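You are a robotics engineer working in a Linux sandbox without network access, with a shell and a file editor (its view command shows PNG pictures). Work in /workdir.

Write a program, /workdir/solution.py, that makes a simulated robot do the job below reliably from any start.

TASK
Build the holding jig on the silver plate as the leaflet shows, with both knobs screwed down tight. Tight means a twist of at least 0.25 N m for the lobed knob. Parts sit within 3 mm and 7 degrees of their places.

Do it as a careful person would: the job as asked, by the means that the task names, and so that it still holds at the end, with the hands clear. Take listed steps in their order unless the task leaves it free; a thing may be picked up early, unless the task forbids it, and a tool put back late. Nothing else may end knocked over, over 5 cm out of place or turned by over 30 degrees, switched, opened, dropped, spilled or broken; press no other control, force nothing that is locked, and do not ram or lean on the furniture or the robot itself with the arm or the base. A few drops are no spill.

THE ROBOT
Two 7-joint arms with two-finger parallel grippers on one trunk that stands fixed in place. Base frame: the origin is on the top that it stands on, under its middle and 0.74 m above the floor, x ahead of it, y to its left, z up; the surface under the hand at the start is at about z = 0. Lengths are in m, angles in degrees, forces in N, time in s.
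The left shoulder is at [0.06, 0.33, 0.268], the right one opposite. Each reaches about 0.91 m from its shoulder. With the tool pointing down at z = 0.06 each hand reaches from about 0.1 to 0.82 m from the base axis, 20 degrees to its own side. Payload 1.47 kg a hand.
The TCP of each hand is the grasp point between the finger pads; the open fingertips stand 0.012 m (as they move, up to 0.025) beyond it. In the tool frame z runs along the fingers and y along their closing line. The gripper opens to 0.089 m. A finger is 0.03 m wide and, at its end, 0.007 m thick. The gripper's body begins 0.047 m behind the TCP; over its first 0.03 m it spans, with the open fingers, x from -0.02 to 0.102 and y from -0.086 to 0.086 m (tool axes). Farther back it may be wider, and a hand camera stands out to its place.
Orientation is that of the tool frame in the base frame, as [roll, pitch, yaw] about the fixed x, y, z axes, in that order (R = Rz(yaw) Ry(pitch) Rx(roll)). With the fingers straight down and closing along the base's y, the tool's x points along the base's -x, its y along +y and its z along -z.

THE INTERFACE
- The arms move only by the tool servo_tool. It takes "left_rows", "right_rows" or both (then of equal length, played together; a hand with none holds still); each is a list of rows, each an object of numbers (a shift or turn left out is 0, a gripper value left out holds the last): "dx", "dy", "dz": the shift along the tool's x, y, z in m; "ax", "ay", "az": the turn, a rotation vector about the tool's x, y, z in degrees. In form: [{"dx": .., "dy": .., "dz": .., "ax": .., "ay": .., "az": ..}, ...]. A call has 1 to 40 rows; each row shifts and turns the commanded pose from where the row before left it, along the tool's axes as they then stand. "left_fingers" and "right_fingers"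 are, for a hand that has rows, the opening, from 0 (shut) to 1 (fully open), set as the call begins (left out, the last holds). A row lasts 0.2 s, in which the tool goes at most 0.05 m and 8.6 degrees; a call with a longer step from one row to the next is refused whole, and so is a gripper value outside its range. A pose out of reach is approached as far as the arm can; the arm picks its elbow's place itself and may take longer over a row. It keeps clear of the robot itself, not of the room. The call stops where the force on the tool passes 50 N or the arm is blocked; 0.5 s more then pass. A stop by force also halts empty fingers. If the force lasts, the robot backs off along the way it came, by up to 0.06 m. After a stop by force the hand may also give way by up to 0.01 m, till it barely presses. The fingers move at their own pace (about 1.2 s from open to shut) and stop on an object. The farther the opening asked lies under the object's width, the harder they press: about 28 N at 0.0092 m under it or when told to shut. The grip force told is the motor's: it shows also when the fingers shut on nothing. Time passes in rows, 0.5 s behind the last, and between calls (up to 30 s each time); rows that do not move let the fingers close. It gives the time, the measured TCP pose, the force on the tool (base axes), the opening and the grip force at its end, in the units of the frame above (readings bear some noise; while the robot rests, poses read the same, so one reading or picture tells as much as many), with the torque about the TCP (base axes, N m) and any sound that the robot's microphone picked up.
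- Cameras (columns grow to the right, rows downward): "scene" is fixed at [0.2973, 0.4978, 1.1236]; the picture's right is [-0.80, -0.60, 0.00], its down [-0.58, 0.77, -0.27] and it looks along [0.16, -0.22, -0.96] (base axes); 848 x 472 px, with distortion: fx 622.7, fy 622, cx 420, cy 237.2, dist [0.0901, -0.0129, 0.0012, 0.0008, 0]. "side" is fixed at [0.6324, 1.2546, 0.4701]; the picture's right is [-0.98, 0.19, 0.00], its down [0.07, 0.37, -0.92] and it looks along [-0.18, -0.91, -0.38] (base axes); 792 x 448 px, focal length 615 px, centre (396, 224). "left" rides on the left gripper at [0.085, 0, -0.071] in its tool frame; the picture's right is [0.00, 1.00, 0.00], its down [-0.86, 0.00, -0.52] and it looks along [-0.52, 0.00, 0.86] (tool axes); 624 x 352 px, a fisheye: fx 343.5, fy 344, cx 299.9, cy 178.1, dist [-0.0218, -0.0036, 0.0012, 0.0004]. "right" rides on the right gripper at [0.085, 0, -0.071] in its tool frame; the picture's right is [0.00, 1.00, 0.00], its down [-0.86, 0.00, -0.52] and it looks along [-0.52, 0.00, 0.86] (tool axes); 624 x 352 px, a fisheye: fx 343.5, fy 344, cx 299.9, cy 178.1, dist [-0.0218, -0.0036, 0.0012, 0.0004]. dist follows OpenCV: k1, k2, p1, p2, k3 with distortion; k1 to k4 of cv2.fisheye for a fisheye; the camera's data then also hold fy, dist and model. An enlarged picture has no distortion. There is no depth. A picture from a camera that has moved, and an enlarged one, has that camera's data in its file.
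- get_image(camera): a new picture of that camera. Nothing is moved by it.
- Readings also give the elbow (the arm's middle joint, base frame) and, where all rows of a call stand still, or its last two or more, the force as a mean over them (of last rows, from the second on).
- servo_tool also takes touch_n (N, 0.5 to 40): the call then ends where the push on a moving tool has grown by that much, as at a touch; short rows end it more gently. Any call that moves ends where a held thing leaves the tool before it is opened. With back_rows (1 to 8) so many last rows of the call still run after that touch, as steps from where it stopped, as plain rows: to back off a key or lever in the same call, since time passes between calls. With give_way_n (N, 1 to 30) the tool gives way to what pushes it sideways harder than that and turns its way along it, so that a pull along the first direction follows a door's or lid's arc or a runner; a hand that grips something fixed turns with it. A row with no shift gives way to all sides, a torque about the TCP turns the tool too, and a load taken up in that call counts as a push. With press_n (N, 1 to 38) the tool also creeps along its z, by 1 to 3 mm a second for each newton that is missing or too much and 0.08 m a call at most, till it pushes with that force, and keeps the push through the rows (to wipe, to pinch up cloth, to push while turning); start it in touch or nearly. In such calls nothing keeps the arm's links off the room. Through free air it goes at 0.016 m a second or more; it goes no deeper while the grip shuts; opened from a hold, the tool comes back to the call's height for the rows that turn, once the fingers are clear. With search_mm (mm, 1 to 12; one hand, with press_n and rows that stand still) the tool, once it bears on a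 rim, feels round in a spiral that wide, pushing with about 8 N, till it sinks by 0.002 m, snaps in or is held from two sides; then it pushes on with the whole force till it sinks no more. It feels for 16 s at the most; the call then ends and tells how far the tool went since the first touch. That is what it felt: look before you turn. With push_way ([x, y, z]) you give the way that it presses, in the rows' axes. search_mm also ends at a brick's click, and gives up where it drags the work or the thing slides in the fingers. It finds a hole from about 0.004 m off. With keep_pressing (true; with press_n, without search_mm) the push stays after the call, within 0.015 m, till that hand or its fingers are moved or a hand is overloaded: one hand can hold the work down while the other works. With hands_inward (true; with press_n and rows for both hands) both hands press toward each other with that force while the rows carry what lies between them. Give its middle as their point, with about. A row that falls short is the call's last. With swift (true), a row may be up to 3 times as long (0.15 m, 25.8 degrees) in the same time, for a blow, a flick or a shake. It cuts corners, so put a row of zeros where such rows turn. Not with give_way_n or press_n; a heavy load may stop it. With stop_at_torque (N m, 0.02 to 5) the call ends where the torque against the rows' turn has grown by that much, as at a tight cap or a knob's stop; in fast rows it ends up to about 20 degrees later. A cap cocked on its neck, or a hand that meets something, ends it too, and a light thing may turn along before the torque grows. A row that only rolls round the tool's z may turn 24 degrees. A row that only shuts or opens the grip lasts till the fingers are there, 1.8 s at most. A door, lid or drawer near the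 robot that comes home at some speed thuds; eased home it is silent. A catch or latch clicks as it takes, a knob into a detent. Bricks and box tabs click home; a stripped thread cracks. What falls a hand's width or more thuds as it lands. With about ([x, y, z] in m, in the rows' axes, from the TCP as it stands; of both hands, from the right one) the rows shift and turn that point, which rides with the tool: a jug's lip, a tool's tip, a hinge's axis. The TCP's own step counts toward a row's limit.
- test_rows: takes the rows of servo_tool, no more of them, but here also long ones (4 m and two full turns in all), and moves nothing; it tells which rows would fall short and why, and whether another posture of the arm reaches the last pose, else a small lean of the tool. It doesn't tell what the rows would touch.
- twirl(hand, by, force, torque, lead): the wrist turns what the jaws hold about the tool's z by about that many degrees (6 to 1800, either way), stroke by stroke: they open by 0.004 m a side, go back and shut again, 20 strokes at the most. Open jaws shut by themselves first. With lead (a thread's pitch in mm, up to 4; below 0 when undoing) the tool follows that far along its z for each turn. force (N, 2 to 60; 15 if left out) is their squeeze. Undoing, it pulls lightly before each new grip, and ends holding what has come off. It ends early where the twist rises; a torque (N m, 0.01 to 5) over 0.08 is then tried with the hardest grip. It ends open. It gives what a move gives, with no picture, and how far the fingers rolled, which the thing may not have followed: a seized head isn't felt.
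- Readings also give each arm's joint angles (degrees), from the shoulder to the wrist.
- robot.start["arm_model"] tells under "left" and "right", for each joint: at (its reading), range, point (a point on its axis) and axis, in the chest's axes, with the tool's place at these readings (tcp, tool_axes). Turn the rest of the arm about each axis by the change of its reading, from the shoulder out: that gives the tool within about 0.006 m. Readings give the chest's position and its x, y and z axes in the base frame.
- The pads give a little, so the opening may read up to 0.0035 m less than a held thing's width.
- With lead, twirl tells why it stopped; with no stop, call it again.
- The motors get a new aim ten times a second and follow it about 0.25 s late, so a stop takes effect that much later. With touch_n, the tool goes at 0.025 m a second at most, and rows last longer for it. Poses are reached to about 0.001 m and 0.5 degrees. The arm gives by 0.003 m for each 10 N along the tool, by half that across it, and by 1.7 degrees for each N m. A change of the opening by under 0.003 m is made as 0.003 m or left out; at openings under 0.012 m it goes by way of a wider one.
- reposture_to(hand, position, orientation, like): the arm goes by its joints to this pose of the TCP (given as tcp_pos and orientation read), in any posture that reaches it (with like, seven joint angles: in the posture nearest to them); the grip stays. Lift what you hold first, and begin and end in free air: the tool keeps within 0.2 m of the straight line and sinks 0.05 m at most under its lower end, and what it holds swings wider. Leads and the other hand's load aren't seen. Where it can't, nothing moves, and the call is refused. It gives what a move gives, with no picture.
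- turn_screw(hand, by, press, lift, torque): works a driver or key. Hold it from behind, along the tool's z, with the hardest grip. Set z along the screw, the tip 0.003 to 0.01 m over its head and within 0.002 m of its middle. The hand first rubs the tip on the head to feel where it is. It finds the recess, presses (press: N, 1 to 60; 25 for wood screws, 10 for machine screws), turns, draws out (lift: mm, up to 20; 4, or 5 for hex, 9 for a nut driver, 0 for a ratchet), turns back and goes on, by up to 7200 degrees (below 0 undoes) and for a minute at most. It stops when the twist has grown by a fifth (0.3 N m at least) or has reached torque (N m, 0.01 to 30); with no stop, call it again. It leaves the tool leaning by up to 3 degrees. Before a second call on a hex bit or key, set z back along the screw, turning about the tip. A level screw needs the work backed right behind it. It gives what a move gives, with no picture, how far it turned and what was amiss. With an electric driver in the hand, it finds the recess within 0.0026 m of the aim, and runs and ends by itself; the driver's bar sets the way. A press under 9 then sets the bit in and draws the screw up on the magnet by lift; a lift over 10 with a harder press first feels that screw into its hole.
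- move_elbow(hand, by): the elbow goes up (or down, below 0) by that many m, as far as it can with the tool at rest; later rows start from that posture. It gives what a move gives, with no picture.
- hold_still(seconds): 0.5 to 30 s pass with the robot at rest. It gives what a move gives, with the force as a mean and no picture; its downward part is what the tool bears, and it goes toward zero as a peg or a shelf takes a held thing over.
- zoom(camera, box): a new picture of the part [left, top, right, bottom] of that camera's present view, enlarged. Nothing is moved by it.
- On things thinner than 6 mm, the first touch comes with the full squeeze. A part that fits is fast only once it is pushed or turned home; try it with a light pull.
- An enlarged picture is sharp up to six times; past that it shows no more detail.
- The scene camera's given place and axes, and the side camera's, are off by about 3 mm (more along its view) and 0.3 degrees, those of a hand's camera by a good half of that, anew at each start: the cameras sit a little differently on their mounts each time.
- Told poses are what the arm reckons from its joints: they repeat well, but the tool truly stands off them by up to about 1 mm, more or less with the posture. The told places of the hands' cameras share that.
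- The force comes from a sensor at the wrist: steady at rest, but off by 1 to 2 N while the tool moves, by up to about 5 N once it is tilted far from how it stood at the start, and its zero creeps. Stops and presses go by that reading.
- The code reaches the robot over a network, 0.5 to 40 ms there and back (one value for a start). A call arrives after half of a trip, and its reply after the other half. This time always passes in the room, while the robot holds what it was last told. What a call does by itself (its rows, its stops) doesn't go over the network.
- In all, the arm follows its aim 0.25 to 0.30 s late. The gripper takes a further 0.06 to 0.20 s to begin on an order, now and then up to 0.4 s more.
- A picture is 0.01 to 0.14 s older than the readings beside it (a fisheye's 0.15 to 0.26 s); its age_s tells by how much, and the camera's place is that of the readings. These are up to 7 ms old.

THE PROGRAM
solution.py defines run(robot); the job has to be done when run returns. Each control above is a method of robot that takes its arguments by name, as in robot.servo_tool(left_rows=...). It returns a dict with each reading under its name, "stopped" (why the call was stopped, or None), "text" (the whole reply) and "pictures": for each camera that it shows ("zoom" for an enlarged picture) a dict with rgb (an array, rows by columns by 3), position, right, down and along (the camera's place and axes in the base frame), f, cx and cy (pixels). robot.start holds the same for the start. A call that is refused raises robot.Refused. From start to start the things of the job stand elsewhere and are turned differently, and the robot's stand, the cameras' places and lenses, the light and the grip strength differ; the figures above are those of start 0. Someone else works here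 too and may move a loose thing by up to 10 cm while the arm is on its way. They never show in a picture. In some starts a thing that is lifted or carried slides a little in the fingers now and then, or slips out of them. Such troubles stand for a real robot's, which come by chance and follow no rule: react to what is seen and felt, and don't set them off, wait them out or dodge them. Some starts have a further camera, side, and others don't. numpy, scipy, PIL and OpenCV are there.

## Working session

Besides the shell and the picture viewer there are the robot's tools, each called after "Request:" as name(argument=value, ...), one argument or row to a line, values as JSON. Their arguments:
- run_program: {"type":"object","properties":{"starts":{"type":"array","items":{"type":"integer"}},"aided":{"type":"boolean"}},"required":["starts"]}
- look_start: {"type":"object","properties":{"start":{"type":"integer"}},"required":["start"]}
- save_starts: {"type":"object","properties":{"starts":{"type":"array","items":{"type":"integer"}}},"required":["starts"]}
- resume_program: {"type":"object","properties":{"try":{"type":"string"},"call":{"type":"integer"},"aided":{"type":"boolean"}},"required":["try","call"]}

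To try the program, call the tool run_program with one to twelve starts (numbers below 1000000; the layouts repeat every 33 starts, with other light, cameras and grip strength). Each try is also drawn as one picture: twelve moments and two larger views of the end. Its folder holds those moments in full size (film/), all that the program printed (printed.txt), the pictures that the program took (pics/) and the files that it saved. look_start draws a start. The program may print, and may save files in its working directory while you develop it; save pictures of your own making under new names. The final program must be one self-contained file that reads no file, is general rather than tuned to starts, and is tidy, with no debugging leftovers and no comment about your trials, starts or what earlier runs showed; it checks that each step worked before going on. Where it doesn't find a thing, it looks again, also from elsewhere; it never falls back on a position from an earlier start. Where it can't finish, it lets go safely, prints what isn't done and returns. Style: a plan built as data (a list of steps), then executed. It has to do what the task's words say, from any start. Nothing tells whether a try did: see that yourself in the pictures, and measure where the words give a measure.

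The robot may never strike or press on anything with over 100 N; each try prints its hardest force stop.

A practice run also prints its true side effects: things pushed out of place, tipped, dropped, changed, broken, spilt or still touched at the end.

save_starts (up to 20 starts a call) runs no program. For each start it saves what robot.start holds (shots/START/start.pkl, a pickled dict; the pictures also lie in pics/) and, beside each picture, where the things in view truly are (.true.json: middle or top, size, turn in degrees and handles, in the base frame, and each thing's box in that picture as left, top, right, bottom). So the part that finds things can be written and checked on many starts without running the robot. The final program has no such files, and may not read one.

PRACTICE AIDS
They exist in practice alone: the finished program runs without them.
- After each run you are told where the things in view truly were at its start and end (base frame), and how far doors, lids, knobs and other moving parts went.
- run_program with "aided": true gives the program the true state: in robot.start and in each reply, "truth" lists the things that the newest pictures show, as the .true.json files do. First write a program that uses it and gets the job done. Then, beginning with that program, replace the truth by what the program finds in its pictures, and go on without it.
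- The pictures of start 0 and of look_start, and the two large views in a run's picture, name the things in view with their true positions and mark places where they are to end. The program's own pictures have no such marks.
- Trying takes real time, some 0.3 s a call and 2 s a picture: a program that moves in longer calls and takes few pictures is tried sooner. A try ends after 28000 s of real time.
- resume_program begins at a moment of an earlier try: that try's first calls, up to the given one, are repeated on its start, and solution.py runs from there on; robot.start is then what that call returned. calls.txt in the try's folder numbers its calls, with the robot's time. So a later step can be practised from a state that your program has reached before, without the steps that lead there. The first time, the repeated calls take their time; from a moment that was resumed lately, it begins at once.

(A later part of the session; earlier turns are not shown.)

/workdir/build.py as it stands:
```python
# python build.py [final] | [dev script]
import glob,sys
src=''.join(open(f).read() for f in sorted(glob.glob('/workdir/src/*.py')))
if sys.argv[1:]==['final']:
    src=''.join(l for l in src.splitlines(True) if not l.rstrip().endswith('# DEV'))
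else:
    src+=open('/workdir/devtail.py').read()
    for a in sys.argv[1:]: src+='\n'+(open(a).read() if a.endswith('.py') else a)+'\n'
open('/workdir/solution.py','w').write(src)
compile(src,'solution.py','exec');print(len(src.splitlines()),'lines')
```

Request:
run_program(
  starts=[20,21,22,23,24,25,26,27,28,29,30,31],
  aided=false,
)

```text
start 20: the program ran to its end; ended at 252 s after 114 calls; force stops 0; side effects: none; picture: runs/022_start20/film.png
truly, at the start (base frame, m): jig plate middle [0.429, 0.276, 0.06], turned -44.0 degrees; riser block middle [0.712, 0.357, 0.021], turned 101.0 degrees; load cell middle [0.641, 0.518, 0.029], turned -135.0 degrees; rest pad middle [0.528, 0.496, 0.029], turned -135.0 degrees; probe holder middle [0.756, 0.471, 0.017], turned 158.0 degrees; touch probe middle [0.597, 0.474, 0.041], turned -135.0 degrees; stop post middle [0.554, 0.431, 0.047], turned -135.0 degrees; clamp tower middle [0.743, 0.527, 0.057], turned -135.0 degrees; clamp arm middle [0.702, 0.579, 0.032], turned -135.0 degrees; brass washer middle [0.653, 0.62, 0.032], turned -135.0 degrees; riser block middle [0.16, -0.014, 0.032], turned -137.0 degrees; load cell middle [0.224, -0.098, 0.016], turned 100.0 degrees; rest pad middle [0.075, 0.082, 0.029], turned -137.0 degrees; probe holder middle [0.305, -0.026, 0.017], turned 133.0 degrees; touch probe middle [0.143, 0.058, 0.041], turned -137.0 degrees; stop post middle [0.099, 0.017, 0.047], turned -137.0 degrees
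truly, at the end (base frame, m): jig plate middle [0.429, 0.276, 0.06], turned -44.0 degrees; riser block middle [0.712, 0.357, 0.021], turned 101.0 degrees; load cell middle [0.641, 0.518, 0.029], turned -135.0 degrees; rest pad middle [0.528, 0.496, 0.029], turned -135.0 degrees; probe holder middle [0.756, 0.471, 0.017], turned 158.0 degrees; touch probe middle [0.597, 0.474, 0.041], turned -135.0 degrees; stop post middle [0.554, 0.431, 0.047], turned -135.0 degrees; clamp tower middle [0.743, 0.527, 0.057], turned -135.0 degrees; clamp arm middle [0.702, 0.579, 0.032], turned -135.0 degrees; brass washer middle [0.653, 0.62, 0.032], turned -135.0 degrees; riser block middle [0.16, -0.014, 0.032], turned -137.0 degrees; load cell middle [0.224, -0.098, 0.016], turned 100.0 degrees; rest pad middle [0.075, 0.082, 0.029], turned -137.0 degrees; probe holder middle [0.305, -0.026, 0.017], turned 133.0 degrees; touch probe middle [0.143, 0.058, 0.041], turned -137.0 degrees; stop post middle [0.099, 0.017, 0.047], turned -137.0 degrees
left stop post: the arm fell short of its goal.
left stop post: the arm fell short of its goal.
left stop post: the arm fell short of its goal.
left stop post: the arm fell short of its goal.
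left stop post: the arm fell short of its goal.
left stop post: the arm fell short of its goal.
left stop post: the arm fell short of its goal.
left stop post: the arm fell short of its goal.
left stop post: the arm fell short of its goal.
left stop post: the arm fell short of its goal.
left stop post: the arm fell short of its goal.
left stop post: the arm fell short of its goal.
left stop post: the arm fell short of its goal.
left stop post: the arm fell short of its goal.
left stop post: the arm fell short of its goal.
left stop post: the arm fell short of its goal.
left stop post: the arm fell short of its goal.
left stop post: the arm fell short of its goal.
left stop post: the arm fell short of its goal.
left stop post: the arm fell short of its goal.
left stop post: the arm fell short of its goal.
left stop post: the arm fell short of its goal.
left stop post: the arm fell short of its goal.
left stop post: the arm fell short of its goal.
Stopped: the stop post could not be seated: the arm fell short of its goal.
Not done: left stop post, right stop post, left riser block, right riser block, left load cell, right load cell, left rest pad, right rest pad, left probe holder, right probe holder, left touch probe, right touch probe, left clamp tower, right clamp tower, left clamp arm, right clamp arm, left brass washer, right brass washer, left lobed knob, right lobed knob

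start 21: the program ran to its end; ended at 1142 s after 370 calls; force stops 0; side effects: none; picture: runs/022_start21/film.png
truly, at the start (base frame, m): jig plate middle [0.419, 0.303, 0.06], turned -135.0 degrees; riser block middle [0.641, 0.332, 0.021], turned 120.0 degrees; load cell middle [0.733, 0.404, 0.016], turned -72.0 degrees; rest pad middle [0.518, 0.496, 0.029], turned -134.0 degrees; probe holder middle [0.669, 0.466, 0.037], turned -134.0 degrees; touch probe middle [0.587, 0.475, 0.041], turned -134.0 degrees; stop post middle [0.545, 0.432, 0.047], turned -134.0 degrees; clamp tower middle [0.733, 0.529, 0.057], turned -134.0 degrees; clamp arm middle [0.691, 0.581, 0.032], turned -134.0 degrees; brass washer middle [0.641, 0.622, 0.032], turned -134.0 degrees; riser block middle [0.337, -0.001, 0.021], turned 119.0 degrees; load cell middle [0.207, 0.099, 0.029], turned -145.0 degrees; rest pad middle [0.092, 0.096, 0.029], turned -145.0 degrees; probe holder middle [0.238, -0.136, 0.017], turned -12.0 degrees; touch probe middle [0.156, 0.063, 0.041], turned -145.0 degrees; stop post middle [0.107, 0.028, 0.047], turned -145.0 degrees
truly, at the end (base frame, m): jig plate middle [0.418, 0.303, 0.06], turned -135.0 degrees; riser block middle [0.4, 0.258, 0.028], turned 45.0 degrees; load cell middle [0.4, 0.258, 0.055], turned -52.0 degrees; rest pad middle [0.463, 0.321, 0.07], turned -149.0 degrees; probe holder middle [0.408, 0.375, 0.033], turned -135.0 degrees; touch probe middle [0.416, 0.367, 0.069], turned -123.0 degrees; stop post middle [0.5, 0.284, 0.043], turned -92.0 degrees; clamp tower middle [0.356, 0.215, 0.053], turned 45.0 degrees; clamp arm middle [0.494, 0.353, 0.093], turned -135.0 degrees; brass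 washer middle [0.502, 0.361, 0.105], turned -30.0 degrees; riser block middle [0.463, 0.321, 0.028], turned -134.0 degrees; load cell middle [0.463, 0.322, 0.055], turned -180.0 degrees; rest pad middle [0.4, 0.258, 0.07], turned 106.0 degrees; probe holder middle [0.346, 0.312, 0.033], turned -135.0 degrees; touch probe middle [0.353, 0.305, 0.069], turned 13.0 degrees; stop post middle [0.438, 0.221, 0.043], turned -105.0 degrees
left stop post: done.
right stop post: done.
left riser block: done.
right riser block: done.
left load cell: the load cell is not where it was.
left load cell: done.
right load cell: done.
left rest pad: done.
right rest pad: done.
left probe holder: done.
right probe holder: done.
left touch probe: done.
right touch probe: done.
left clamp tower: done.
right clamp tower: done.
left clamp arm: done.
right clamp arm: done.
left brass washer: done.
right brass washer: done.
left lobed knob: done.
right lobed knob: done.

start 22: the program ran to its end; ended at 1207 s after 400 calls; force stops 0; side effects: none; picture: runs/022_start22/film.png
truly, at the start (base frame, m): jig plate middle [0.442, 0.353, 0.06], turned 142.0 degrees; riser block middle [0.807, 0.46, 0.021], turned -120.0 degrees; load cell middle [0.672, 0.564, 0.029], turned -124.0 degrees; rest pad middle [0.565, 0.521, 0.029], turned -124.0 degrees; probe holder middle [0.737, 0.436, 0.017], turned 174.0 degrees; touch probe middle [0.637, 0.512, 0.041], turned -124.0 degrees; stop post middle [0.603, 0.462, 0.047], turned -124.0 degrees; clamp tower middle [0.771, 0.591, 0.057], turned -124.0 degrees; clamp arm middle [0.72, 0.635, 0.032], turned -124.0 degrees; brass washer middle [0.664, 0.666, 0.032], turned -124.0 degrees; riser block middle [0.312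, 0.001, 0.021], turned 169.0 degrees; load cell middle [0.25, 0.127, 0.029], turned -135.0 degrees; rest pad middle [0.136, 0.104, 0.029], turned -135.0 degrees; probe holder middle [0.179, -0.054, 0.017], turned -115.0 degrees; touch probe middle [0.205, 0.082, 0.041], turned -135.0 degrees; stop post middle [0.163, 0.04, 0.047], turned -135.0 degrees
truly, at the end (base frame, m): jig plate middle [0.442, 0.353, 0.06], turned 142.0 degrees; riser block middle [0.396, 0.366, 0.028], turned 143.0 degrees; load cell middle [0.466, 0.312, 0.055], turned 111.0 degrees; rest pad middle [0.465, 0.311, 0.07], turned 157.0 degrees; probe holder middle [0.513, 0.372, 0.033], turned 142.0 degrees; touch probe middle [0.506, 0.364, 0.069], turned -6.0 degrees; stop post middle [0.433, 0.27, 0.043], turned 173.0 degrees; clamp tower middle [0.347, 0.404, 0.053], turned -37.0 degrees; clamp arm middle [0.362, 0.394, 0.093], turned -36.0 degrees; brass washer middle [0.352, 0.401, 0.105], turned -173.0 degrees; riser block middle [0.466, 0.312, 0.028], turned -38.0 degrees; load cell middle [0.396, 0.366, 0.055], turned -138.0 degrees; rest pad middle [0.397, 0.366, 0.07], turned -81.0 degrees; probe holder middle [0.443, 0.426, 0.033], turned 142.0 degrees; touch probe middle [0.436, 0.418, 0.069], turned -69.0 degrees; stop post middle [0.364, 0.324, 0.043], turned -147.0 degrees
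left stop post: done.
right stop post: done.
left riser block: done.
right riser block: done.
left load cell: done.
right load cell: done.
left rest pad: done.
right rest pad: done.
left probe holder: done.
right probe holder: done.
left touch probe: done.
right touch probe: done.
left clamp tower: done.
right clamp tower: done.
left clamp arm: done.
right clamp arm: done.
left brass washer: done.
right brass washer: done.
left lobed knob: done.
right lobed knob: done.

start 23: the program ran to its end; ended at 1272 s after 438 calls; force stops 0; side effects: none; picture: runs/022_start23/film.png
truly, at the start (base frame, m): jig plate middle [0.454, 0.338, 0.06], turned -135.0 degrees; riser block middle [0.733, 0.402, 0.021], turned 84.0 degrees; load cell middle [0.659, 0.562, 0.029], turned -135.0 degrees; rest pad middle [0.546, 0.54, 0.029], turned -135.0 degrees; probe holder middle [0.799, 0.514, 0.017], turned 165.0 degrees; touch probe middle [0.615, 0.517, 0.041], turned -135.0 degrees; stop post middle [0.572, 0.475, 0.047], turned -135.0 degrees; clamp tower middle [0.761, 0.569, 0.057], turned -135.0 degrees; clamp arm middle [0.72, 0.622, 0.032], turned -135.0 degrees; brass washer middle [0.672, 0.663, 0.032], turned -135.0 degrees; riser block middle [0.217, 0.014, 0.032], turned -137.0 degrees; load cell middle [0.246, 0.129, 0.029], turned -137.0 degrees; rest pad middle [0.133, 0.111, 0.029], turned -137.0 degrees; probe holder middle [0.331, -0.07, 0.017], turned 55.0 degrees; touch probe middle [0.2, 0.086, 0.041], turned -137.0 degrees; stop post middle [0.156, 0.045, 0.047], turned -137.0 degrees
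truly, at the end (base frame, m): jig plate middle [0.454, 0.338, 0.06], turned -135.0 degrees; riser block middle [0.436, 0.294, 0.028], turned 45.0 degrees; load cell middle [0.499, 0.356, 0.055], turned -74.0 degrees; rest pad middle [0.499, 0.356, 0.07], turned -165.0 degrees; probe holder middle [0.382, 0.348, 0.033], turned -135.0 degrees; touch probe middle [0.452, 0.402, 0.069], turned -104.0 degrees; stop post middle [0.535, 0.319, 0.043], turned -167.0 degrees; clamp tower middle [0.392, 0.25, 0.053], turned 45.0 degrees; clamp arm middle [0.53, 0.388, 0.093], turned -134.0 degrees; brass washer middle [0.538, 0.396, 0.105], turned 0.0 degrees; riser block middle [0.498, 0.356, 0.028], turned -135.0 degrees; load cell middle [0.436, 0.295, 0.055], turned -30.0 degrees; rest pad middle [0.437, 0.295, 0.07], turned 31.0 degrees; probe holder middle [0.444, 0.41, 0.033], turned -135.0 degrees; touch probe middle [0.389, 0.341, 0.069], turned 57.0 degrees; stop post middle [0.473, 0.257, 0.043], turned -16.0 degrees
left stop post: done.
right stop post: done.
left riser block: done.
right riser block: done.
left load cell: done.
right load cell: done.
left rest pad: done.
right rest pad: done.
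left probe holder: done.
right probe holder: done.
left touch probe: done.
right touch probe: done.
left clamp tower: done.
right clamp tower: done.
left clamp arm: done.
right clamp arm: done.
left brass washer: done.
right brass washer: done.
left lobed knob: the lobed knob is not where it was.
left lobed knob: done.
right lobed knob: the lobed knob lies where it cannot be grasped.
right lobed knob: done.

start 24: the program ran to its end; ended at 1096 s after 368 calls; force stops 0; side effects: none; picture: runs/022_start24/film.png
truly, at the start (base frame, m): jig plate middle [0.454, 0.338, 0.06], turned -135.0 degrees; riser block middle [0.721, 0.385, 0.021], turned -133.0 degrees; load cell middle [0.663, 0.549, 0.029], turned -136.0 degrees; rest pad middle [0.549, 0.528, 0.029], turned -136.0 degrees; probe holder middle [0.798, 0.443, 0.017], turned 95.0 degrees; touch probe middle [0.617, 0.505, 0.041], turned -136.0 degrees; stop post middle [0.575, 0.463, 0.047], turned -136.0 degrees; clamp tower middle [0.764, 0.556, 0.057], turned -136.0 degrees; clamp arm middle [0.724, 0.609, 0.032], turned -136.0 degrees; brass washer middle [0.675, 0.651, 0.032], turned -136.0 degrees; riser block middle [0.324, 0.003, 0.021], turned -124.0 degrees; load cell middle [0.296, -0.05, 0.016], turned 146.0 degrees; rest pad middle [0.131, 0.098, 0.029], turned -131.0 degrees; probe holder middle [0.283, 0.078, 0.037], turned -131.0 degrees; touch probe middle [0.201, 0.082, 0.041], turned -131.0 degrees; stop post middle [0.162, 0.036, 0.047], turned -131.0 degrees
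truly, at the end (base frame, m): jig plate middle [0.454, 0.338, 0.06], turned -135.0 degrees; riser block middle [0.498, 0.356, 0.028], turned 45.0 degrees; load cell middle [0.498, 0.356, 0.055], turned -120.0 degrees; rest pad middle [0.499, 0.356, 0.07], turned -75.0 degrees; probe holder middle [0.382, 0.348, 0.033], turned -135.0 degrees; touch probe middle [0.451, 0.402, 0.069], turned -123.0 degrees; stop post middle [0.536, 0.319, 0.043], turned -90.0 degrees; clamp tower middle [0.392, 0.25, 0.053], turned 45.0 degrees; clamp arm middle [0.53, 0.388, 0.093], turned -135.0 degrees; brass washer middle [0.538, 0.396, 0.105], turned -165.0 degrees; riser block middle [0.436, 0.294, 0.028], turned 45.0 degrees; load cell middle [0.436, 0.295, 0.055], turned -54.0 degrees; rest pad middle [0.436, 0.294, 0.07], turned 15.0 degrees; probe holder middle [0.444, 0.41, 0.033], turned -136.0 degrees; touch probe middle [0.389, 0.34, 0.069], turned 14.0 degrees; stop post middle [0.474, 0.256, 0.043], turned -92.0 degrees
left stop post: done.
right stop post: done.
left riser block: the fingers did not close on the riser block.
left riser block: done.
right riser block: done.
left load cell: done.
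right load cell: done.
left rest pad: done.
right rest pad: done.
left probe holder: done.
right probe holder: done.
left touch probe: done.
right touch probe: done.
left clamp tower: done.
right clamp tower: done.
left clamp arm: done.
right clamp arm: done.
left brass washer: done.
right brass washer: done.
left lobed knob: done.
right lobed knob: done.

start 25: the program ran to its end; ended at 1177 s after 380 calls; force stops 0; side effects: none; picture: runs/022_start25/film.png
truly, at the start (base frame, m): jig plate middle [0.473, 0.31, 0.06], turned 141.0 degrees; riser block middle [0.733, 0.39, 0.021], turned -104.0 degrees; load cell middle [0.682, 0.569, 0.029], turned -139.0 degrees; rest pad middle [0.567, 0.554, 0.029], turned -139.0 degrees; probe holder middle [0.805, 0.422, 0.017], turned 56.0 degrees; touch probe middle [0.634, 0.528, 0.041], turned -139.0 degrees; stop post middle [0.589, 0.488, 0.047], turned -139.0 degrees; clamp tower middle [0.784, 0.571, 0.057], turned -139.0 degrees; clamp arm middle [0.746, 0.626, 0.032], turned -139.0 degrees; brass washer middle [0.7, 0.67, 0.032], turned -139.0 degrees; riser block middle [0.295, -0.013, 0.021], turned 165.0 degrees; load cell middle [0.25, 0.127, 0.029], turned -135.0 degrees; rest pad middle [0.136, 0.104, 0.029], turned -135.0 degrees; probe holder middle [0.344, -0.002, 0.024], turned -52.0 degrees; touch probe middle [0.205, 0.082, 0.041], turned -135.0 degrees; stop post middle [0.163, 0.04, 0.047], turned -135.0 degrees
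truly, at the end (base frame, m): jig plate middle [0.473, 0.31, 0.06], turned 141.0 degrees; riser block middle [0.496, 0.269, 0.028], turned -39.0 degrees; load cell middle [0.497, 0.268, 0.055], turned -123.0 degrees; rest pad middle [0.497, 0.268, 0.07], turned 112.0 degrees; probe holder middle [0.476, 0.383, 0.033], turned 141.0 degrees; touch probe middle [0.538, 0.319, 0.069], turned -28.0 degrees; stop post middle [0.463, 0.227, 0.043], turned 157.0 degrees; clamp tower middle [0.38, 0.363, 0.053], turned -39.0 degrees; clamp arm middle [0.394, 0.352, 0.093], turned -39.0 degrees; brass washer middle [0.384, 0.359, 0.105], turned 155.0 degrees; riser block middle [0.428, 0.324, 0.028], turned -39.0 degrees; load cell middle [0.428, 0.325, 0.055], turned -99.0 degrees; rest pad middle [0.429, 0.325, 0.07], turned -53.0 degrees; probe holder middle [0.544, 0.328, 0.033], turned 141.0 degrees; touch probe middle [0.469, 0.375, 0.069], turned -82.0 degrees; stop post middle [0.395, 0.283, 0.043], turned -128.0 degrees
left stop post: done.
right stop post: done.
left riser block: done.
right riser block: done.
left load cell: done.
right load cell: done.
left rest pad: done.
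right rest pad: done.
left probe holder: the probe holder is not where it was.
left probe holder: done.
right probe holder: done.
left touch probe: done.
right touch probe: done.
left clamp tower: done.
right clamp tower: done.
left clamp arm: done.
right clamp arm: done.
left brass washer: done.
right brass washer: done.
left lobed knob: done.
right lobed knob: done.

start 26: the program ran to its end; ended at 1080 s after 359 calls; force stops 0; side effects: none; picture: runs/022_start26/film.png
truly, at the start (base frame, m): jig plate middle [0.454, 0.338, 0.06], turned -135.0 degrees; riser block middle [0.651, 0.438, 0.032], turned -135.0 degrees; load cell middle [0.757, 0.456, 0.016], turned 37.0 degrees; rest pad middle [0.564, 0.531, 0.029], turned -135.0 degrees; probe holder middle [0.737, 0.39, 0.017], turned 49.0 degrees; touch probe middle [0.632, 0.509, 0.041], turned -135.0 degrees; stop post middle [0.59, 0.467, 0.047], turned -135.0 degrees; clamp tower middle [0.779, 0.562, 0.057], turned -135.0 degrees; clamp arm middle [0.737, 0.614, 0.032], turned -135.0 degrees; brass washer middle [0.688, 0.655, 0.032], turned -135.0 degrees; riser block middle [0.219, 0.011, 0.032], turned -137.0 degrees; load cell middle [0.297, -0.035, 0.016], turned -138.0 degrees; rest pad middle [0.135, 0.107, 0.029], turned -137.0 degrees; probe holder middle [0.285, 0.069, 0.037], turned -137.0 degrees; touch probe middle [0.203, 0.083, 0.041], turned -137.0 degrees; stop post middle [0.159, 0.042, 0.047], turned -137.0 degrees
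truly, at the end (base frame, m): jig plate middle [0.454, 0.338, 0.06], turned -135.0 degrees; riser block middle [0.498, 0.356, 0.028], turned 45.0 degrees; load cell middle [0.436, 0.295, 0.055], turned 137.0 degrees; rest pad middle [0.499, 0.356, 0.07], turned -15.0 degrees; probe holder middle [0.382, 0.347, 0.033], turned -135.0 degrees; touch probe middle [0.452, 0.402, 0.069], turned -78.0 degrees; stop post middle [0.536, 0.319, 0.043], turned -101.0 degrees; clamp tower middle [0.392, 0.25, 0.053], turned 45.0 degrees; clamp arm middle [0.405, 0.262, 0.093], turned 45.0 degrees; brass washer middle [0.537, 0.396, 0.105], turned -121.0 degrees; riser block middle [0.436, 0.294, 0.028], turned 44.0 degrees; load cell middle [0.498, 0.356, 0.055], turned -63.0 degrees; rest pad middle [0.437, 0.295, 0.07], turned -1.0 degrees; probe holder middle [0.444, 0.41, 0.033], turned -135.0 degrees; touch probe middle [0.39, 0.34, 0.069], turned 2.0 degrees; stop post middle [0.473, 0.256, 0.043], turned -46.0 degrees
left stop post: done.
right stop post: done.
left riser block: done.
right riser block: done.
left load cell: done.
right load cell: done.
left rest pad: done.
right rest pad: done.
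left probe holder: done.
right probe holder: done.
left touch probe: done.
right touch probe: done.
left clamp tower: done.
right clamp tower: done.
left clamp arm: done.
right clamp arm: done.
left brass washer: done.
right brass washer: done.
left lobed knob: done.
right lobed knob: done.

start 27: the program ran to its end; ended at 1237 s after 448 calls; force stops 0; side effects: none; picture: runs/022_start27/film.png
truly, at the start (base frame, m): jig plate middle [0.454, 0.338, 0.06], turned -135.0 degrees; riser block middle [0.696, 0.356, 0.021], turned 128.0 degrees; load cell middle [0.761, 0.434, 0.016], turned 108.0 degrees; rest pad middle [0.561, 0.536, 0.029], turned -135.0 degrees; probe holder middle [0.847, 0.468, 0.017], turned 72.0 degrees; touch probe middle [0.63, 0.514, 0.041], turned -135.0 degrees; stop post middle [0.588, 0.471, 0.047], turned -135.0 degrees; clamp tower middle [0.776, 0.567, 0.057], turned -135.0 degrees; clamp arm middle [0.735, 0.619, 0.032], turned -135.0 degrees; brass washer middle [0.686, 0.66, 0.032], turned -135.0 degrees; riser block middle [0.188, 0.033, 0.032], turned -141.0 degrees; load cell middle [0.225, 0.146, 0.029], turned -141.0 degrees; rest pad middle [0.11, 0.135, 0.029], turned -141.0 degrees; probe holder middle [0.257, -0.12, 0.017], turned 34.0 degrees; touch probe middle [0.176, 0.106, 0.041], turned -141.0 degrees; stop post middle [0.13, 0.068, 0.047], turned -141.0 degrees
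truly, at the end (base frame, m): jig plate middle [0.454, 0.338, 0.06], turned -135.0 degrees; riser block middle [0.498, 0.356, 0.028], turned -135.0 degrees; load cell middle [0.499, 0.356, 0.055], turned 153.0 degrees; rest pad middle [0.499, 0.356, 0.07], turned -145.0 degrees; probe holder middle [0.382, 0.347, 0.033], turned -135.0 degrees; touch probe middle [0.452, 0.403, 0.069], turned -135.0 degrees; stop post middle [0.536, 0.319, 0.043], turned -134.0 degrees; clamp tower middle [0.392, 0.25, 0.053], turned 46.0 degrees; clamp arm middle [0.405, 0.263, 0.093], turned 45.0 degrees; brass washer middle [0.537, 0.395, 0.105], turned -120.0 degrees; riser block middle [0.436, 0.294, 0.028], turned -135.0 degrees; load cell middle [0.436, 0.293, 0.055], turned -29.0 degrees; rest pad middle [0.436, 0.293, 0.07], turned -147.0 degrees; probe holder middle [0.444, 0.41, 0.033], turned -135.0 degrees; touch probe middle [0.39, 0.34, 0.069], turned 13.0 degrees; stop post middle [0.473, 0.256, 0.043], turned -60.0 degrees
left stop post: done.
right stop post: done.
left riser block: done.
right riser block: done.
left load cell: done.
right load cell: done.
left rest pad: the fingers did not close on the rest pad.
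left rest pad: done.
right rest pad: done.
left probe holder: the probe holder would not go in.
left probe holder: done.
right probe holder: done.
left touch probe: done.
right touch probe: done.
left clamp tower: done.
right clamp tower: done.
left clamp arm: done.
right clamp arm: done.
left brass washer: done.
right brass washer: done.
left lobed knob: done.
right lobed knob: done.

start 28: the program ran to its end; ended at 1083 s after 365 calls; force stops 0; side effects: none; picture: runs/022_start28/film.png
truly, at the start (base frame, m): jig plate middle [0.454, 0.338, 0.06], turned -135.0 degrees; riser block middle [0.686, 0.376, 0.021], turned 108.0 degrees; load cell middle [0.677, 0.554, 0.029], turned -135.0 degrees; rest pad middle [0.564, 0.531, 0.029], turned -135.0 degrees; probe holder middle [0.765, 0.481, 0.017], turned -135.0 degrees; touch probe middle [0.632, 0.509, 0.041], turned -135.0 degrees; stop post middle [0.59, 0.467, 0.047], turned -135.0 degrees; clamp tower middle [0.779, 0.562, 0.057], turned -135.0 degrees; clamp arm middle [0.737, 0.614, 0.032], turned -135.0 degrees; brass washer middle [0.688, 0.655, 0.032], turned -135.0 degrees; riser block middle [0.277, -0.042, 0.021], turned -66.0 degrees; load cell middle [0.229, 0.146, 0.029], turned -135.0 degrees; rest pad middle [0.116, 0.123, 0.029], turned -135.0 degrees; probe holder middle [0.335, 0.048, 0.017], turned -103.0 degrees; touch probe middle [0.185, 0.101, 0.041], turned -135.0 degrees; stop post middle [0.143, 0.059, 0.047], turned -135.0 degrees
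truly, at the end (base frame, m): jig plate middle [0.454, 0.338, 0.06], turned -135.0 degrees; riser block middle [0.498, 0.356, 0.028], turned 45.0 degrees; load cell middle [0.499, 0.356, 0.055], turned -44.0 degrees; rest pad middle [0.498, 0.356, 0.07], turned -29.0 degrees; probe holder middle [0.382, 0.348, 0.033], turned -135.0 degrees; touch probe middle [0.452, 0.403, 0.069], turned -91.0 degrees; stop post middle [0.536, 0.319, 0.043], turned -76.0 degrees; clamp tower middle [0.392, 0.25, 0.053], turned 45.0 degrees; clamp arm middle [0.404, 0.262, 0.093], turned 45.0 degrees; brass washer middle [0.538, 0.395, 0.105], turned -120.0 degrees; riser block middle [0.436, 0.294, 0.028], turned 45.0 degrees; load cell middle [0.436, 0.294, 0.055], turned -46.0 degrees; rest pad middle [0.437, 0.294, 0.07], turned 17.0 degrees; probe holder middle [0.444, 0.41, 0.033], turned -135.0 degrees; touch probe middle [0.39, 0.341, 0.069], turned 15.0 degrees; stop post middle [0.474, 0.257, 0.043], turned -58.0 degrees
left stop post: done.
right stop post: done.
left riser block: done.
right riser block: done.
left load cell: done.
right load cell: done.
left rest pad: done.
right rest pad: done.
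left probe holder: done.
right probe holder: done.
left touch probe: done.
right touch probe: done.
left clamp tower: done.
right clamp tower: done.
left clamp arm: done.
right clamp arm: done.
left brass washer: done.
right brass washer: done.
left lobed knob: done.
right lobed knob: done.

start 29: the program ran to its end; ended at 1155 s after 380 calls; force stops 0; side effects: none; picture: runs/022_start29/film.png
truly, at the start (base frame, m): jig plate middle [0.454, 0.338, 0.06], turned -135.0 degrees; riser block middle [0.757, 0.417, 0.021], turned -38.0 degrees; load cell middle [0.675, 0.557, 0.029], turned -142.0 degrees; rest pad middle [0.56, 0.549, 0.029], turned -142.0 degrees; probe holder middle [0.863, 0.472, 0.017], turned 104.0 degrees; touch probe middle [0.625, 0.518, 0.041], turned -142.0 degrees; stop post middle [0.577, 0.482, 0.047], turned -142.0 degrees; clamp tower middle [0.777, 0.552, 0.057], turned -142.0 degrees; clamp arm middle [0.742, 0.609, 0.032], turned -142.0 degrees; brass washer middle [0.699, 0.656, 0.032], turned -142.0 degrees; riser block middle [0.232, 0.004, 0.032], turned -132.0 degrees; load cell middle [0.252, 0.121, 0.029], turned -132.0 degrees; rest pad middle [0.14, 0.093, 0.029], turned -132.0 degrees; probe holder middle [0.308, 0.006, 0.023], turned -134.0 degrees; touch probe middle [0.21, 0.074, 0.041], turned -132.0 degrees; stop post middle [0.17, 0.03, 0.047], turned -132.0 degrees
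truly, at the end (base frame, m): jig plate middle [0.454, 0.338, 0.06], turned -135.0 degrees; riser block middle [0.436, 0.294, 0.028], turned 45.0 degrees; load cell middle [0.499, 0.356, 0.055], turned -86.0 degrees; rest pad middle [0.499, 0.356, 0.07], turned -60.0 degrees; probe holder middle [0.382, 0.348, 0.033], turned -135.0 degrees; touch probe middle [0.452, 0.403, 0.069], turned 149.0 degrees; stop post middle [0.536, 0.319, 0.043], turned -91.0 degrees; clamp tower middle [0.392, 0.25, 0.053], turned 45.0 degrees; clamp arm middle [0.405, 0.263, 0.093], turned 44.0 degrees; brass washer middle [0.537, 0.395, 0.105], turned -121.0 degrees; riser block middle [0.498, 0.356, 0.028], turned -135.0 degrees; load cell middle [0.436, 0.294, 0.055], turned -32.0 degrees; rest pad middle [0.437, 0.294, 0.07], turned 15.0 degrees; probe holder middle [0.445, 0.41, 0.033], turned -135.0 degrees; touch probe middle [0.39, 0.341, 0.069], turned 77.0 degrees; stop post middle [0.473, 0.256, 0.043], turned -44.0 degrees
left stop post: done.
right stop post: done.
left riser block: done.
right riser block: done.
left load cell: done.
right load cell: done.
left rest pad: done.
right rest pad: done.
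left probe holder: done.
right probe holder: done.
left touch probe: done.
right touch probe: done.
left clamp tower: done.
right clamp tower: done.
left clamp arm: the clamp arm is not where it was.
left clamp arm: done.
right clamp arm: done.
left brass washer: done.
right brass washer: done.
left lobed knob: done.
right lobed knob: done.

start 30: the program ran to its end; ended at 1200 s after 394 calls; force stops 0; side effects: none; picture: runs/022_start30/film.png
truly, at the start (base frame, m): jig plate middle [0.402, 0.387, 0.06], turned 141.0 degrees; riser block middle [0.793, 0.485, 0.021], turned 22.0 degrees; load cell middle [0.65, 0.557, 0.029], turned -128.0 degrees; rest pad middle [0.541, 0.52, 0.029], turned -128.0 degrees; probe holder middle [0.764, 0.344, 0.017], turned 53.0 degrees; touch probe middle [0.612, 0.507, 0.041], turned -128.0 degrees; stop post middle [0.576, 0.46, 0.047], turned -128.0 degrees; clamp tower middle [0.75, 0.579, 0.057], turned -128.0 degrees; clamp arm middle [0.703, 0.625, 0.032], turned -128.0 degrees; brass washer middle [0.648, 0.66, 0.032], turned -128.0 degrees; riser block middle [0.368, 0.016, 0.021], turned -86.0 degrees; load cell middle [0.291, -0.012, 0.016], turned 123.0 degrees; rest pad middle [0.118, 0.102, 0.029], turned -129.0 degrees; probe holder middle [0.271, 0.085, 0.037], turned -129.0 degrees; touch probe middle [0.188, 0.086, 0.041], turned -129.0 degrees; stop post middle [0.15, 0.04, 0.047], turned -129.0 degrees
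truly, at the end (base frame, m): jig plate middle [0.402, 0.387, 0.06], turned 142.0 degrees; riser block middle [0.357, 0.4, 0.028], turned 141.0 degrees; load cell middle [0.358, 0.4, 0.055], turned -138.0 degrees; rest pad middle [0.427, 0.345, 0.07], turned 159.0 degrees; probe holder middle [0.405, 0.46, 0.033], turned 142.0 degrees; touch probe middle [0.467, 0.397, 0.069], turned -10.0 degrees; stop post middle [0.393, 0.304, 0.043], turned 169.0 degrees; clamp tower middle [0.308, 0.439, 0.053], turned -38.0 degrees; clamp arm middle [0.323, 0.428, 0.093], turned -38.0 degrees; brass washer middle [0.469, 0.31, 0.105], turned -84.0 degrees; riser block middle [0.426, 0.345, 0.028], turned 142.0 degrees; load cell middle [0.427, 0.345, 0.055], turned 146.0 degrees; rest pad middle [0.357, 0.4, 0.07], turned -53.0 degrees; probe holder middle [0.473, 0.405, 0.033], turned 141.0 degrees; touch probe middle [0.398, 0.451, 0.069], turned -70.0 degrees; stop post middle [0.324, 0.359, 0.043], turned -83.0 degrees
left stop post: done.
right stop post: done.
left riser block: done.
right riser block: done.
left load cell: done.
right load cell: done.
left rest pad: done.
right rest pad: done.
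left probe holder: done.
right probe holder: done.
left touch probe: done.
right touch probe: the move was stopped in row 5 (left hand): the held thing left the tool.
right touch probe: done.
left clamp tower: done.
right clamp tower: done.
left clamp arm: done.
right clamp arm: done.
left brass washer: done.
right brass washer: done.
left lobed knob: done.
right lobed knob: done.

start 31: the program ran to its end; ended at 1069 s after 364 calls; force stops 0; side effects: none; picture: runs/022_start31/film.png
truly, at the start (base frame, m): jig plate middle [0.454, 0.338, 0.06], turned -135.0 degrees; riser block middle [0.671, 0.349, 0.021], turned 73.0 degrees; load cell middle [0.701, 0.397, 0.016], turned -120.0 degrees; rest pad middle [0.571, 0.55, 0.029], turned -132.0 degrees; probe holder middle [0.723, 0.527, 0.037], turned -132.0 degrees; touch probe middle [0.64, 0.532, 0.041], turned -132.0 degrees; stop post middle [0.601, 0.487, 0.047], turned -132.0 degrees; clamp tower middle [0.783, 0.594, 0.057], turned -132.0 degrees; clamp arm middle [0.739, 0.643, 0.032], turned -132.0 degrees; brass washer middle [0.688, 0.681, 0.032], turned -132.0 degrees; riser block middle [0.224, 0.011, 0.032], turned -135.0 degrees; load cell middle [0.25, 0.127, 0.029], turned -135.0 degrees; rest pad middle [0.136, 0.104, 0.029], turned -135.0 degrees; probe holder middle [0.311, 0.021, 0.017], turned 169.0 degrees; touch probe middle [0.205, 0.082, 0.041], turned -135.0 degrees; stop post middle [0.163, 0.04, 0.047], turned -135.0 degrees
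truly, at the end (base frame, m): jig plate middle [0.454, 0.338, 0.06], turned -135.0 degrees; riser block middle [0.498, 0.356, 0.028], turned -135.0 degrees; load cell middle [0.499, 0.357, 0.055], turned -78.0 degrees; rest pad middle [0.499, 0.357, 0.07], turned -112.0 degrees; probe holder middle [0.444, 0.411, 0.033], turned -135.0 degrees; touch probe middle [0.452, 0.403, 0.069], turned 21.0 degrees; stop post middle [0.536, 0.319, 0.043], turned -133.0 degrees; clamp tower middle [0.392, 0.251, 0.053], turned 45.0 degrees; clamp arm middle [0.405, 0.263, 0.093], turned 45.0 degrees; brass washer middle [0.537, 0.395, 0.105], turned -121.0 degrees; riser block middle [0.436, 0.294, 0.028], turned -135.0 degrees; load cell middle [0.437, 0.294, 0.055], turned -46.0 degrees; rest pad middle [0.437, 0.295, 0.07], turned 30.0 degrees; probe holder middle [0.382, 0.348, 0.033], turned -135.0 degrees; touch probe middle [0.389, 0.341, 0.069], turned 14.0 degrees; stop post middle [0.473, 0.256, 0.043], turned 0.0 degrees
left stop post: done.
right stop post: done.
left riser block: done.
right riser block: done.
left load cell: done.
right load cell: done.
left rest pad: the fingers did not close on the rest pad.
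left rest pad: done.
right rest pad: done.
left probe holder: done.
right probe holder: done.
left touch probe: done.
right touch probe: done.
left clamp tower: done.
right clamp tower: done.
left clamp arm: done.
right clamp arm: done.
left brass washer: done.
right brass washer: done.
left lobed knob: done.
right lobed knob: done.
```

View /workdir/runs/022_start20/film.png

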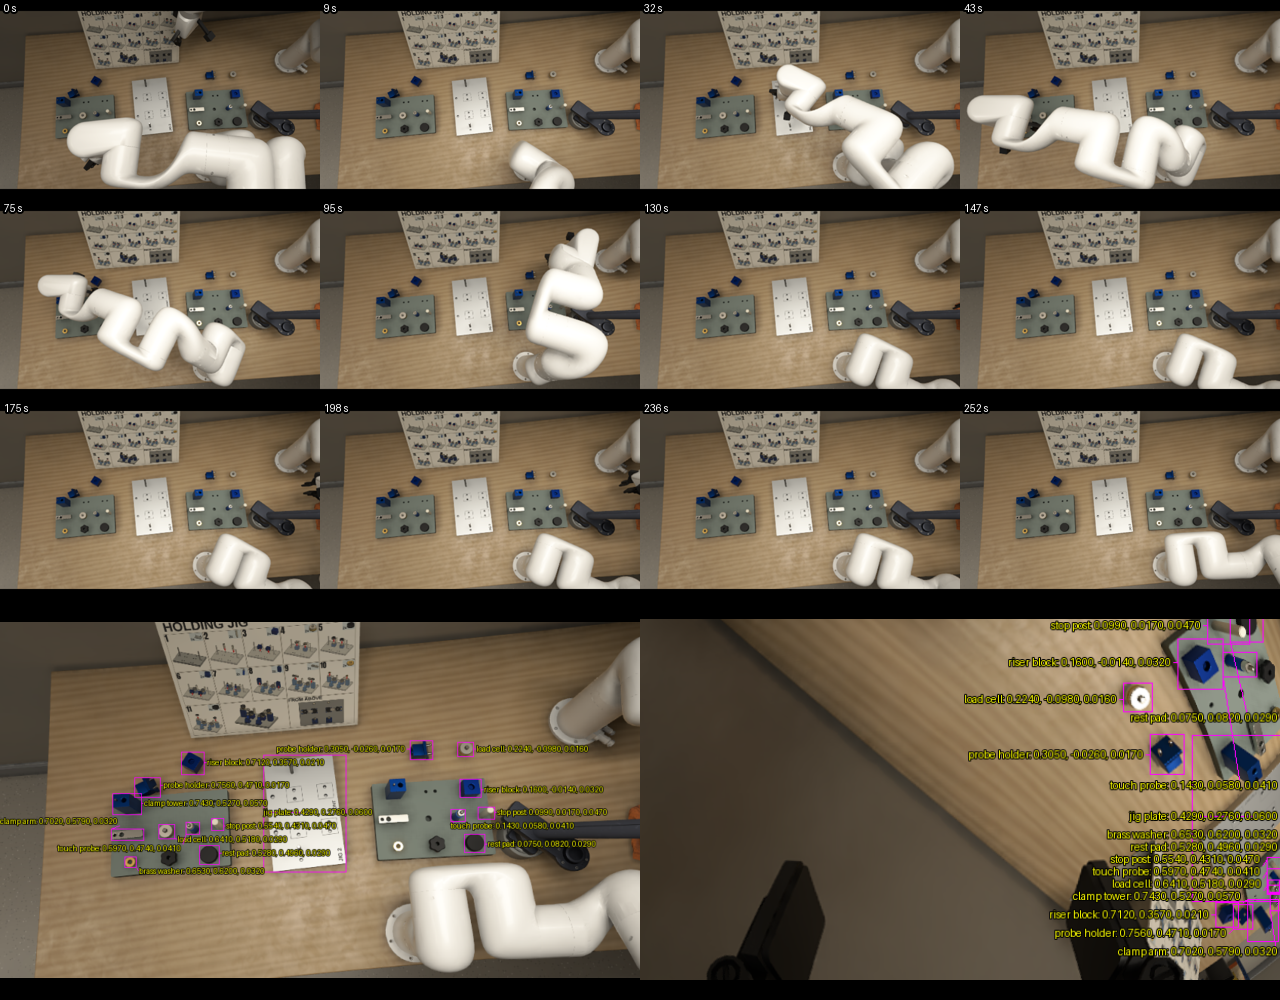

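```bash
cd /workdir; ls runs/022_start20 runs/022_start20/pics runs/022_start20/film | head -80; head -50 runs/022_start20/calls.txt | tr '\n' ';'
```

```text
runs/022_start20:
calls.txt
film
film.png
pics
printed.txt
solution.py

runs/022_start20/film:
00_0s.png
01_9s.png
02_32s.png
03_43s.png
04_75s.png
05_95s.png
06_130s.png
07_147s.png
08_175s.png
09_198s.png
10_236s.png
11_252s.png

runs/022_start20/pics:
000_left.json
000_left.png
000_right.json
000_right.png
000_scene.json
000_scene.png
000_side.json
000_side.png
005_scene.json
005_scene.png
008_left.json
008_left.png
009_zoom.json
009_zoom.png
011_zoom.json
011_zoom.png
015_zoom.json
015_zoom.png
018_zoom.json
018_zoom.png
022_zoom.json
022_zoom.png
025_zoom.json
025_zoom.png
027_zoom.json
027_zoom.png
030_zoom.json
030_zoom.png
033_zoom.json
033_zoom.png
035_zoom.json
035_zoom.png
038_zoom.json
038_zoom.png
040_zoom.json
040_zoom.png
043_zoom.json
043_zoom.png
045_zoom.json
045_zoom.png
048_zoom.json
048_zoom.png
053_zoom.json
053_zoom.png
061_zoom.json
061_zoom.png
067_zoom.json
067_zoom.png
1 4.0 s servo_tool;2 7.8 s servo_tool;3 9.3 s reposture_to;4 9.4 s get_image;5 18.7 s servo_tool;6 18.7 s get_image;7 18.7 s zoom;8 22.4 s servo_tool;9 22.4 s zoom;10 26.3 s servo_tool;11 27.8 s move_elbow;12 27.8 s zoom;13 31.6 s servo_tool;14 31.6 s zoom;15 36.6 s servo_tool;16 37.7 s move_elbow;17 37.7 s zoom;18 42.8 s servo_tool;19 42.8 s zoom;20 45.4 s servo_tool;21 45.4 s zoom;22 53.3 s servo_tool;23 53.3 s zoom;24 62.1 s servo_tool;25 62.1 s zoom;26 66.0 s servo_tool;27 66.0 s zoom;28 75.3 s servo_tool;29 75.3 s zoom;30 78.7 s servo_tool;31 78.8 s zoom;32 87.1 s servo_tool;33 87.1 s zoom;34 90.4 s servo_tool;35 90.4 s zoom;36 94.8 s servo_tool;37 94.8 s zoom;38 108.9 s servo_tool;39 110.9 s servo_tool;40 112.1 s move_elbow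;41 112.2 s zoom;42 121.4 s servo_tool;43 125.6 s servo_tool;44 127.2 s servo_tool;45 130.5 s servo_tool;46 132.0 s move_elbow;47 132.0 s zoom;48 137.3 s servo_tool;49 138.1 s servo_tool;50 142.1 s servo_tool;
```

```bash
cd /workdir && python build.py "_ST['stop']=1"
```

```text
2411 lines
```

Request:
run_program(
  starts=[20],
  aided=true,
)

```text
start 20: the program ran to its end; ended at 207 s after 85 calls; force stops 0; side effects: none; picture: runs/023_start20/film.png
truly, at the start (base frame, m): jig plate middle [0.429, 0.276, 0.06], turned -44.0 degrees; riser block middle [0.712, 0.357, 0.021], turned 101.0 degrees; load cell middle [0.641, 0.518, 0.029], turned -135.0 degrees; rest pad middle [0.528, 0.496, 0.029], turned -135.0 degrees; probe holder middle [0.756, 0.471, 0.017], turned 158.0 degrees; touch probe middle [0.597, 0.474, 0.041], turned -135.0 degrees; stop post middle [0.554, 0.431, 0.047], turned -135.0 degrees; clamp tower middle [0.743, 0.527, 0.057], turned -135.0 degrees; clamp arm middle [0.702, 0.579, 0.032], turned -135.0 degrees; brass washer middle [0.653, 0.62, 0.032], turned -135.0 degrees; riser block middle [0.16, -0.014, 0.032], turned -137.0 degrees; load cell middle [0.224, -0.098, 0.016], turned 100.0 degrees; rest pad middle [0.075, 0.082, 0.029], turned -137.0 degrees; probe holder middle [0.305, -0.026, 0.017], turned 133.0 degrees; touch probe middle [0.143, 0.058, 0.041], turned -137.0 degrees; stop post middle [0.099, 0.017, 0.047], turned -137.0 degrees
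truly, at the end (base frame, m): jig plate middle [0.429, 0.276, 0.06], turned -44.0 degrees; riser block middle [0.712, 0.357, 0.021], turned 101.0 degrees; load cell middle [0.641, 0.518, 0.029], turned -135.0 degrees; rest pad middle [0.528, 0.496, 0.029], turned -135.0 degrees; probe holder middle [0.756, 0.471, 0.017], turned 158.0 degrees; touch probe middle [0.597, 0.474, 0.041], turned -135.0 degrees; stop post middle [0.554, 0.431, 0.047], turned -135.0 degrees; clamp tower middle [0.743, 0.527, 0.057], turned -135.0 degrees; clamp arm middle [0.702, 0.579, 0.032], turned -135.0 degrees; brass washer middle [0.653, 0.62, 0.032], turned -135.0 degrees; riser block middle [0.16, -0.014, 0.032], turned -137.0 degrees; load cell middle [0.224, -0.098, 0.016], turned 100.0 degrees; rest pad middle [0.075, 0.082, 0.029], turned -137.0 degrees; probe holder middle [0.305, -0.026, 0.017], turned 133.0 degrees; touch probe middle [0.143, 0.058, 0.041], turned -137.0 degrees; stop post middle [0.099, 0.017, 0.047], turned -137.0 degrees
left stop post: the arm fell short of its goal.
left stop post: the arm fell short of its goal.
left stop post: the arm fell short of its goal.
left stop post: the arm fell short of its goal.
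left stop post: the arm fell short of its goal.
left stop post: the arm fell short of its goal.
left stop post: the arm fell short of its goal.
left stop post: the arm fell short of its goal.
left stop post: the arm fell short of its goal.
left stop post: the arm fell short of its goal.
left stop post: the arm fell short of its goal.
left stop post: the arm fell short of its goal.
left stop post: the arm fell short of its goal.
left stop post: the arm fell short of its goal.
left stop post: the arm fell short of its goal.
left stop post: the arm fell short of its goal.
left stop post: the arm fell short of its goal.
left stop post: the arm fell short of its goal.
left stop post: the arm fell short of its goal.
left stop post: the arm fell short of its goal.
left stop post: the arm fell short of its goal.
left stop post: the arm fell short of its goal.
left stop post: the arm fell short of its goal.
left stop post: the arm fell short of its goal.
Stopped: the stop post could not be seated: the arm fell short of its goal.
Not done: left stop post, right stop post, left riser block, right riser block, left load cell, right load cell, left rest pad, right rest pad, left probe holder, right probe holder, left touch probe, right touch probe, left clamp tower, right clamp tower, left clamp arm, right clamp arm, left brass washer, right brass washer, left lobed knob, right lobed knob
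Traceback (most recent call last):
  File "solution.py", line 2314, in run
    fitter.fit_part(steps[0])
    ~~~~~~~~~~~~~~~^^^^^^^^^^
  File "solution.py", line 2392, in _fit_part2
    return _fit_part(self,step)
  File "solution.py", line 1943, in fit_part
    raise Setback(f"the {part.name} could not be seated: {trouble}")
<run_path>.Setback: the stop post could not be seated: the arm fell short of its goal
```

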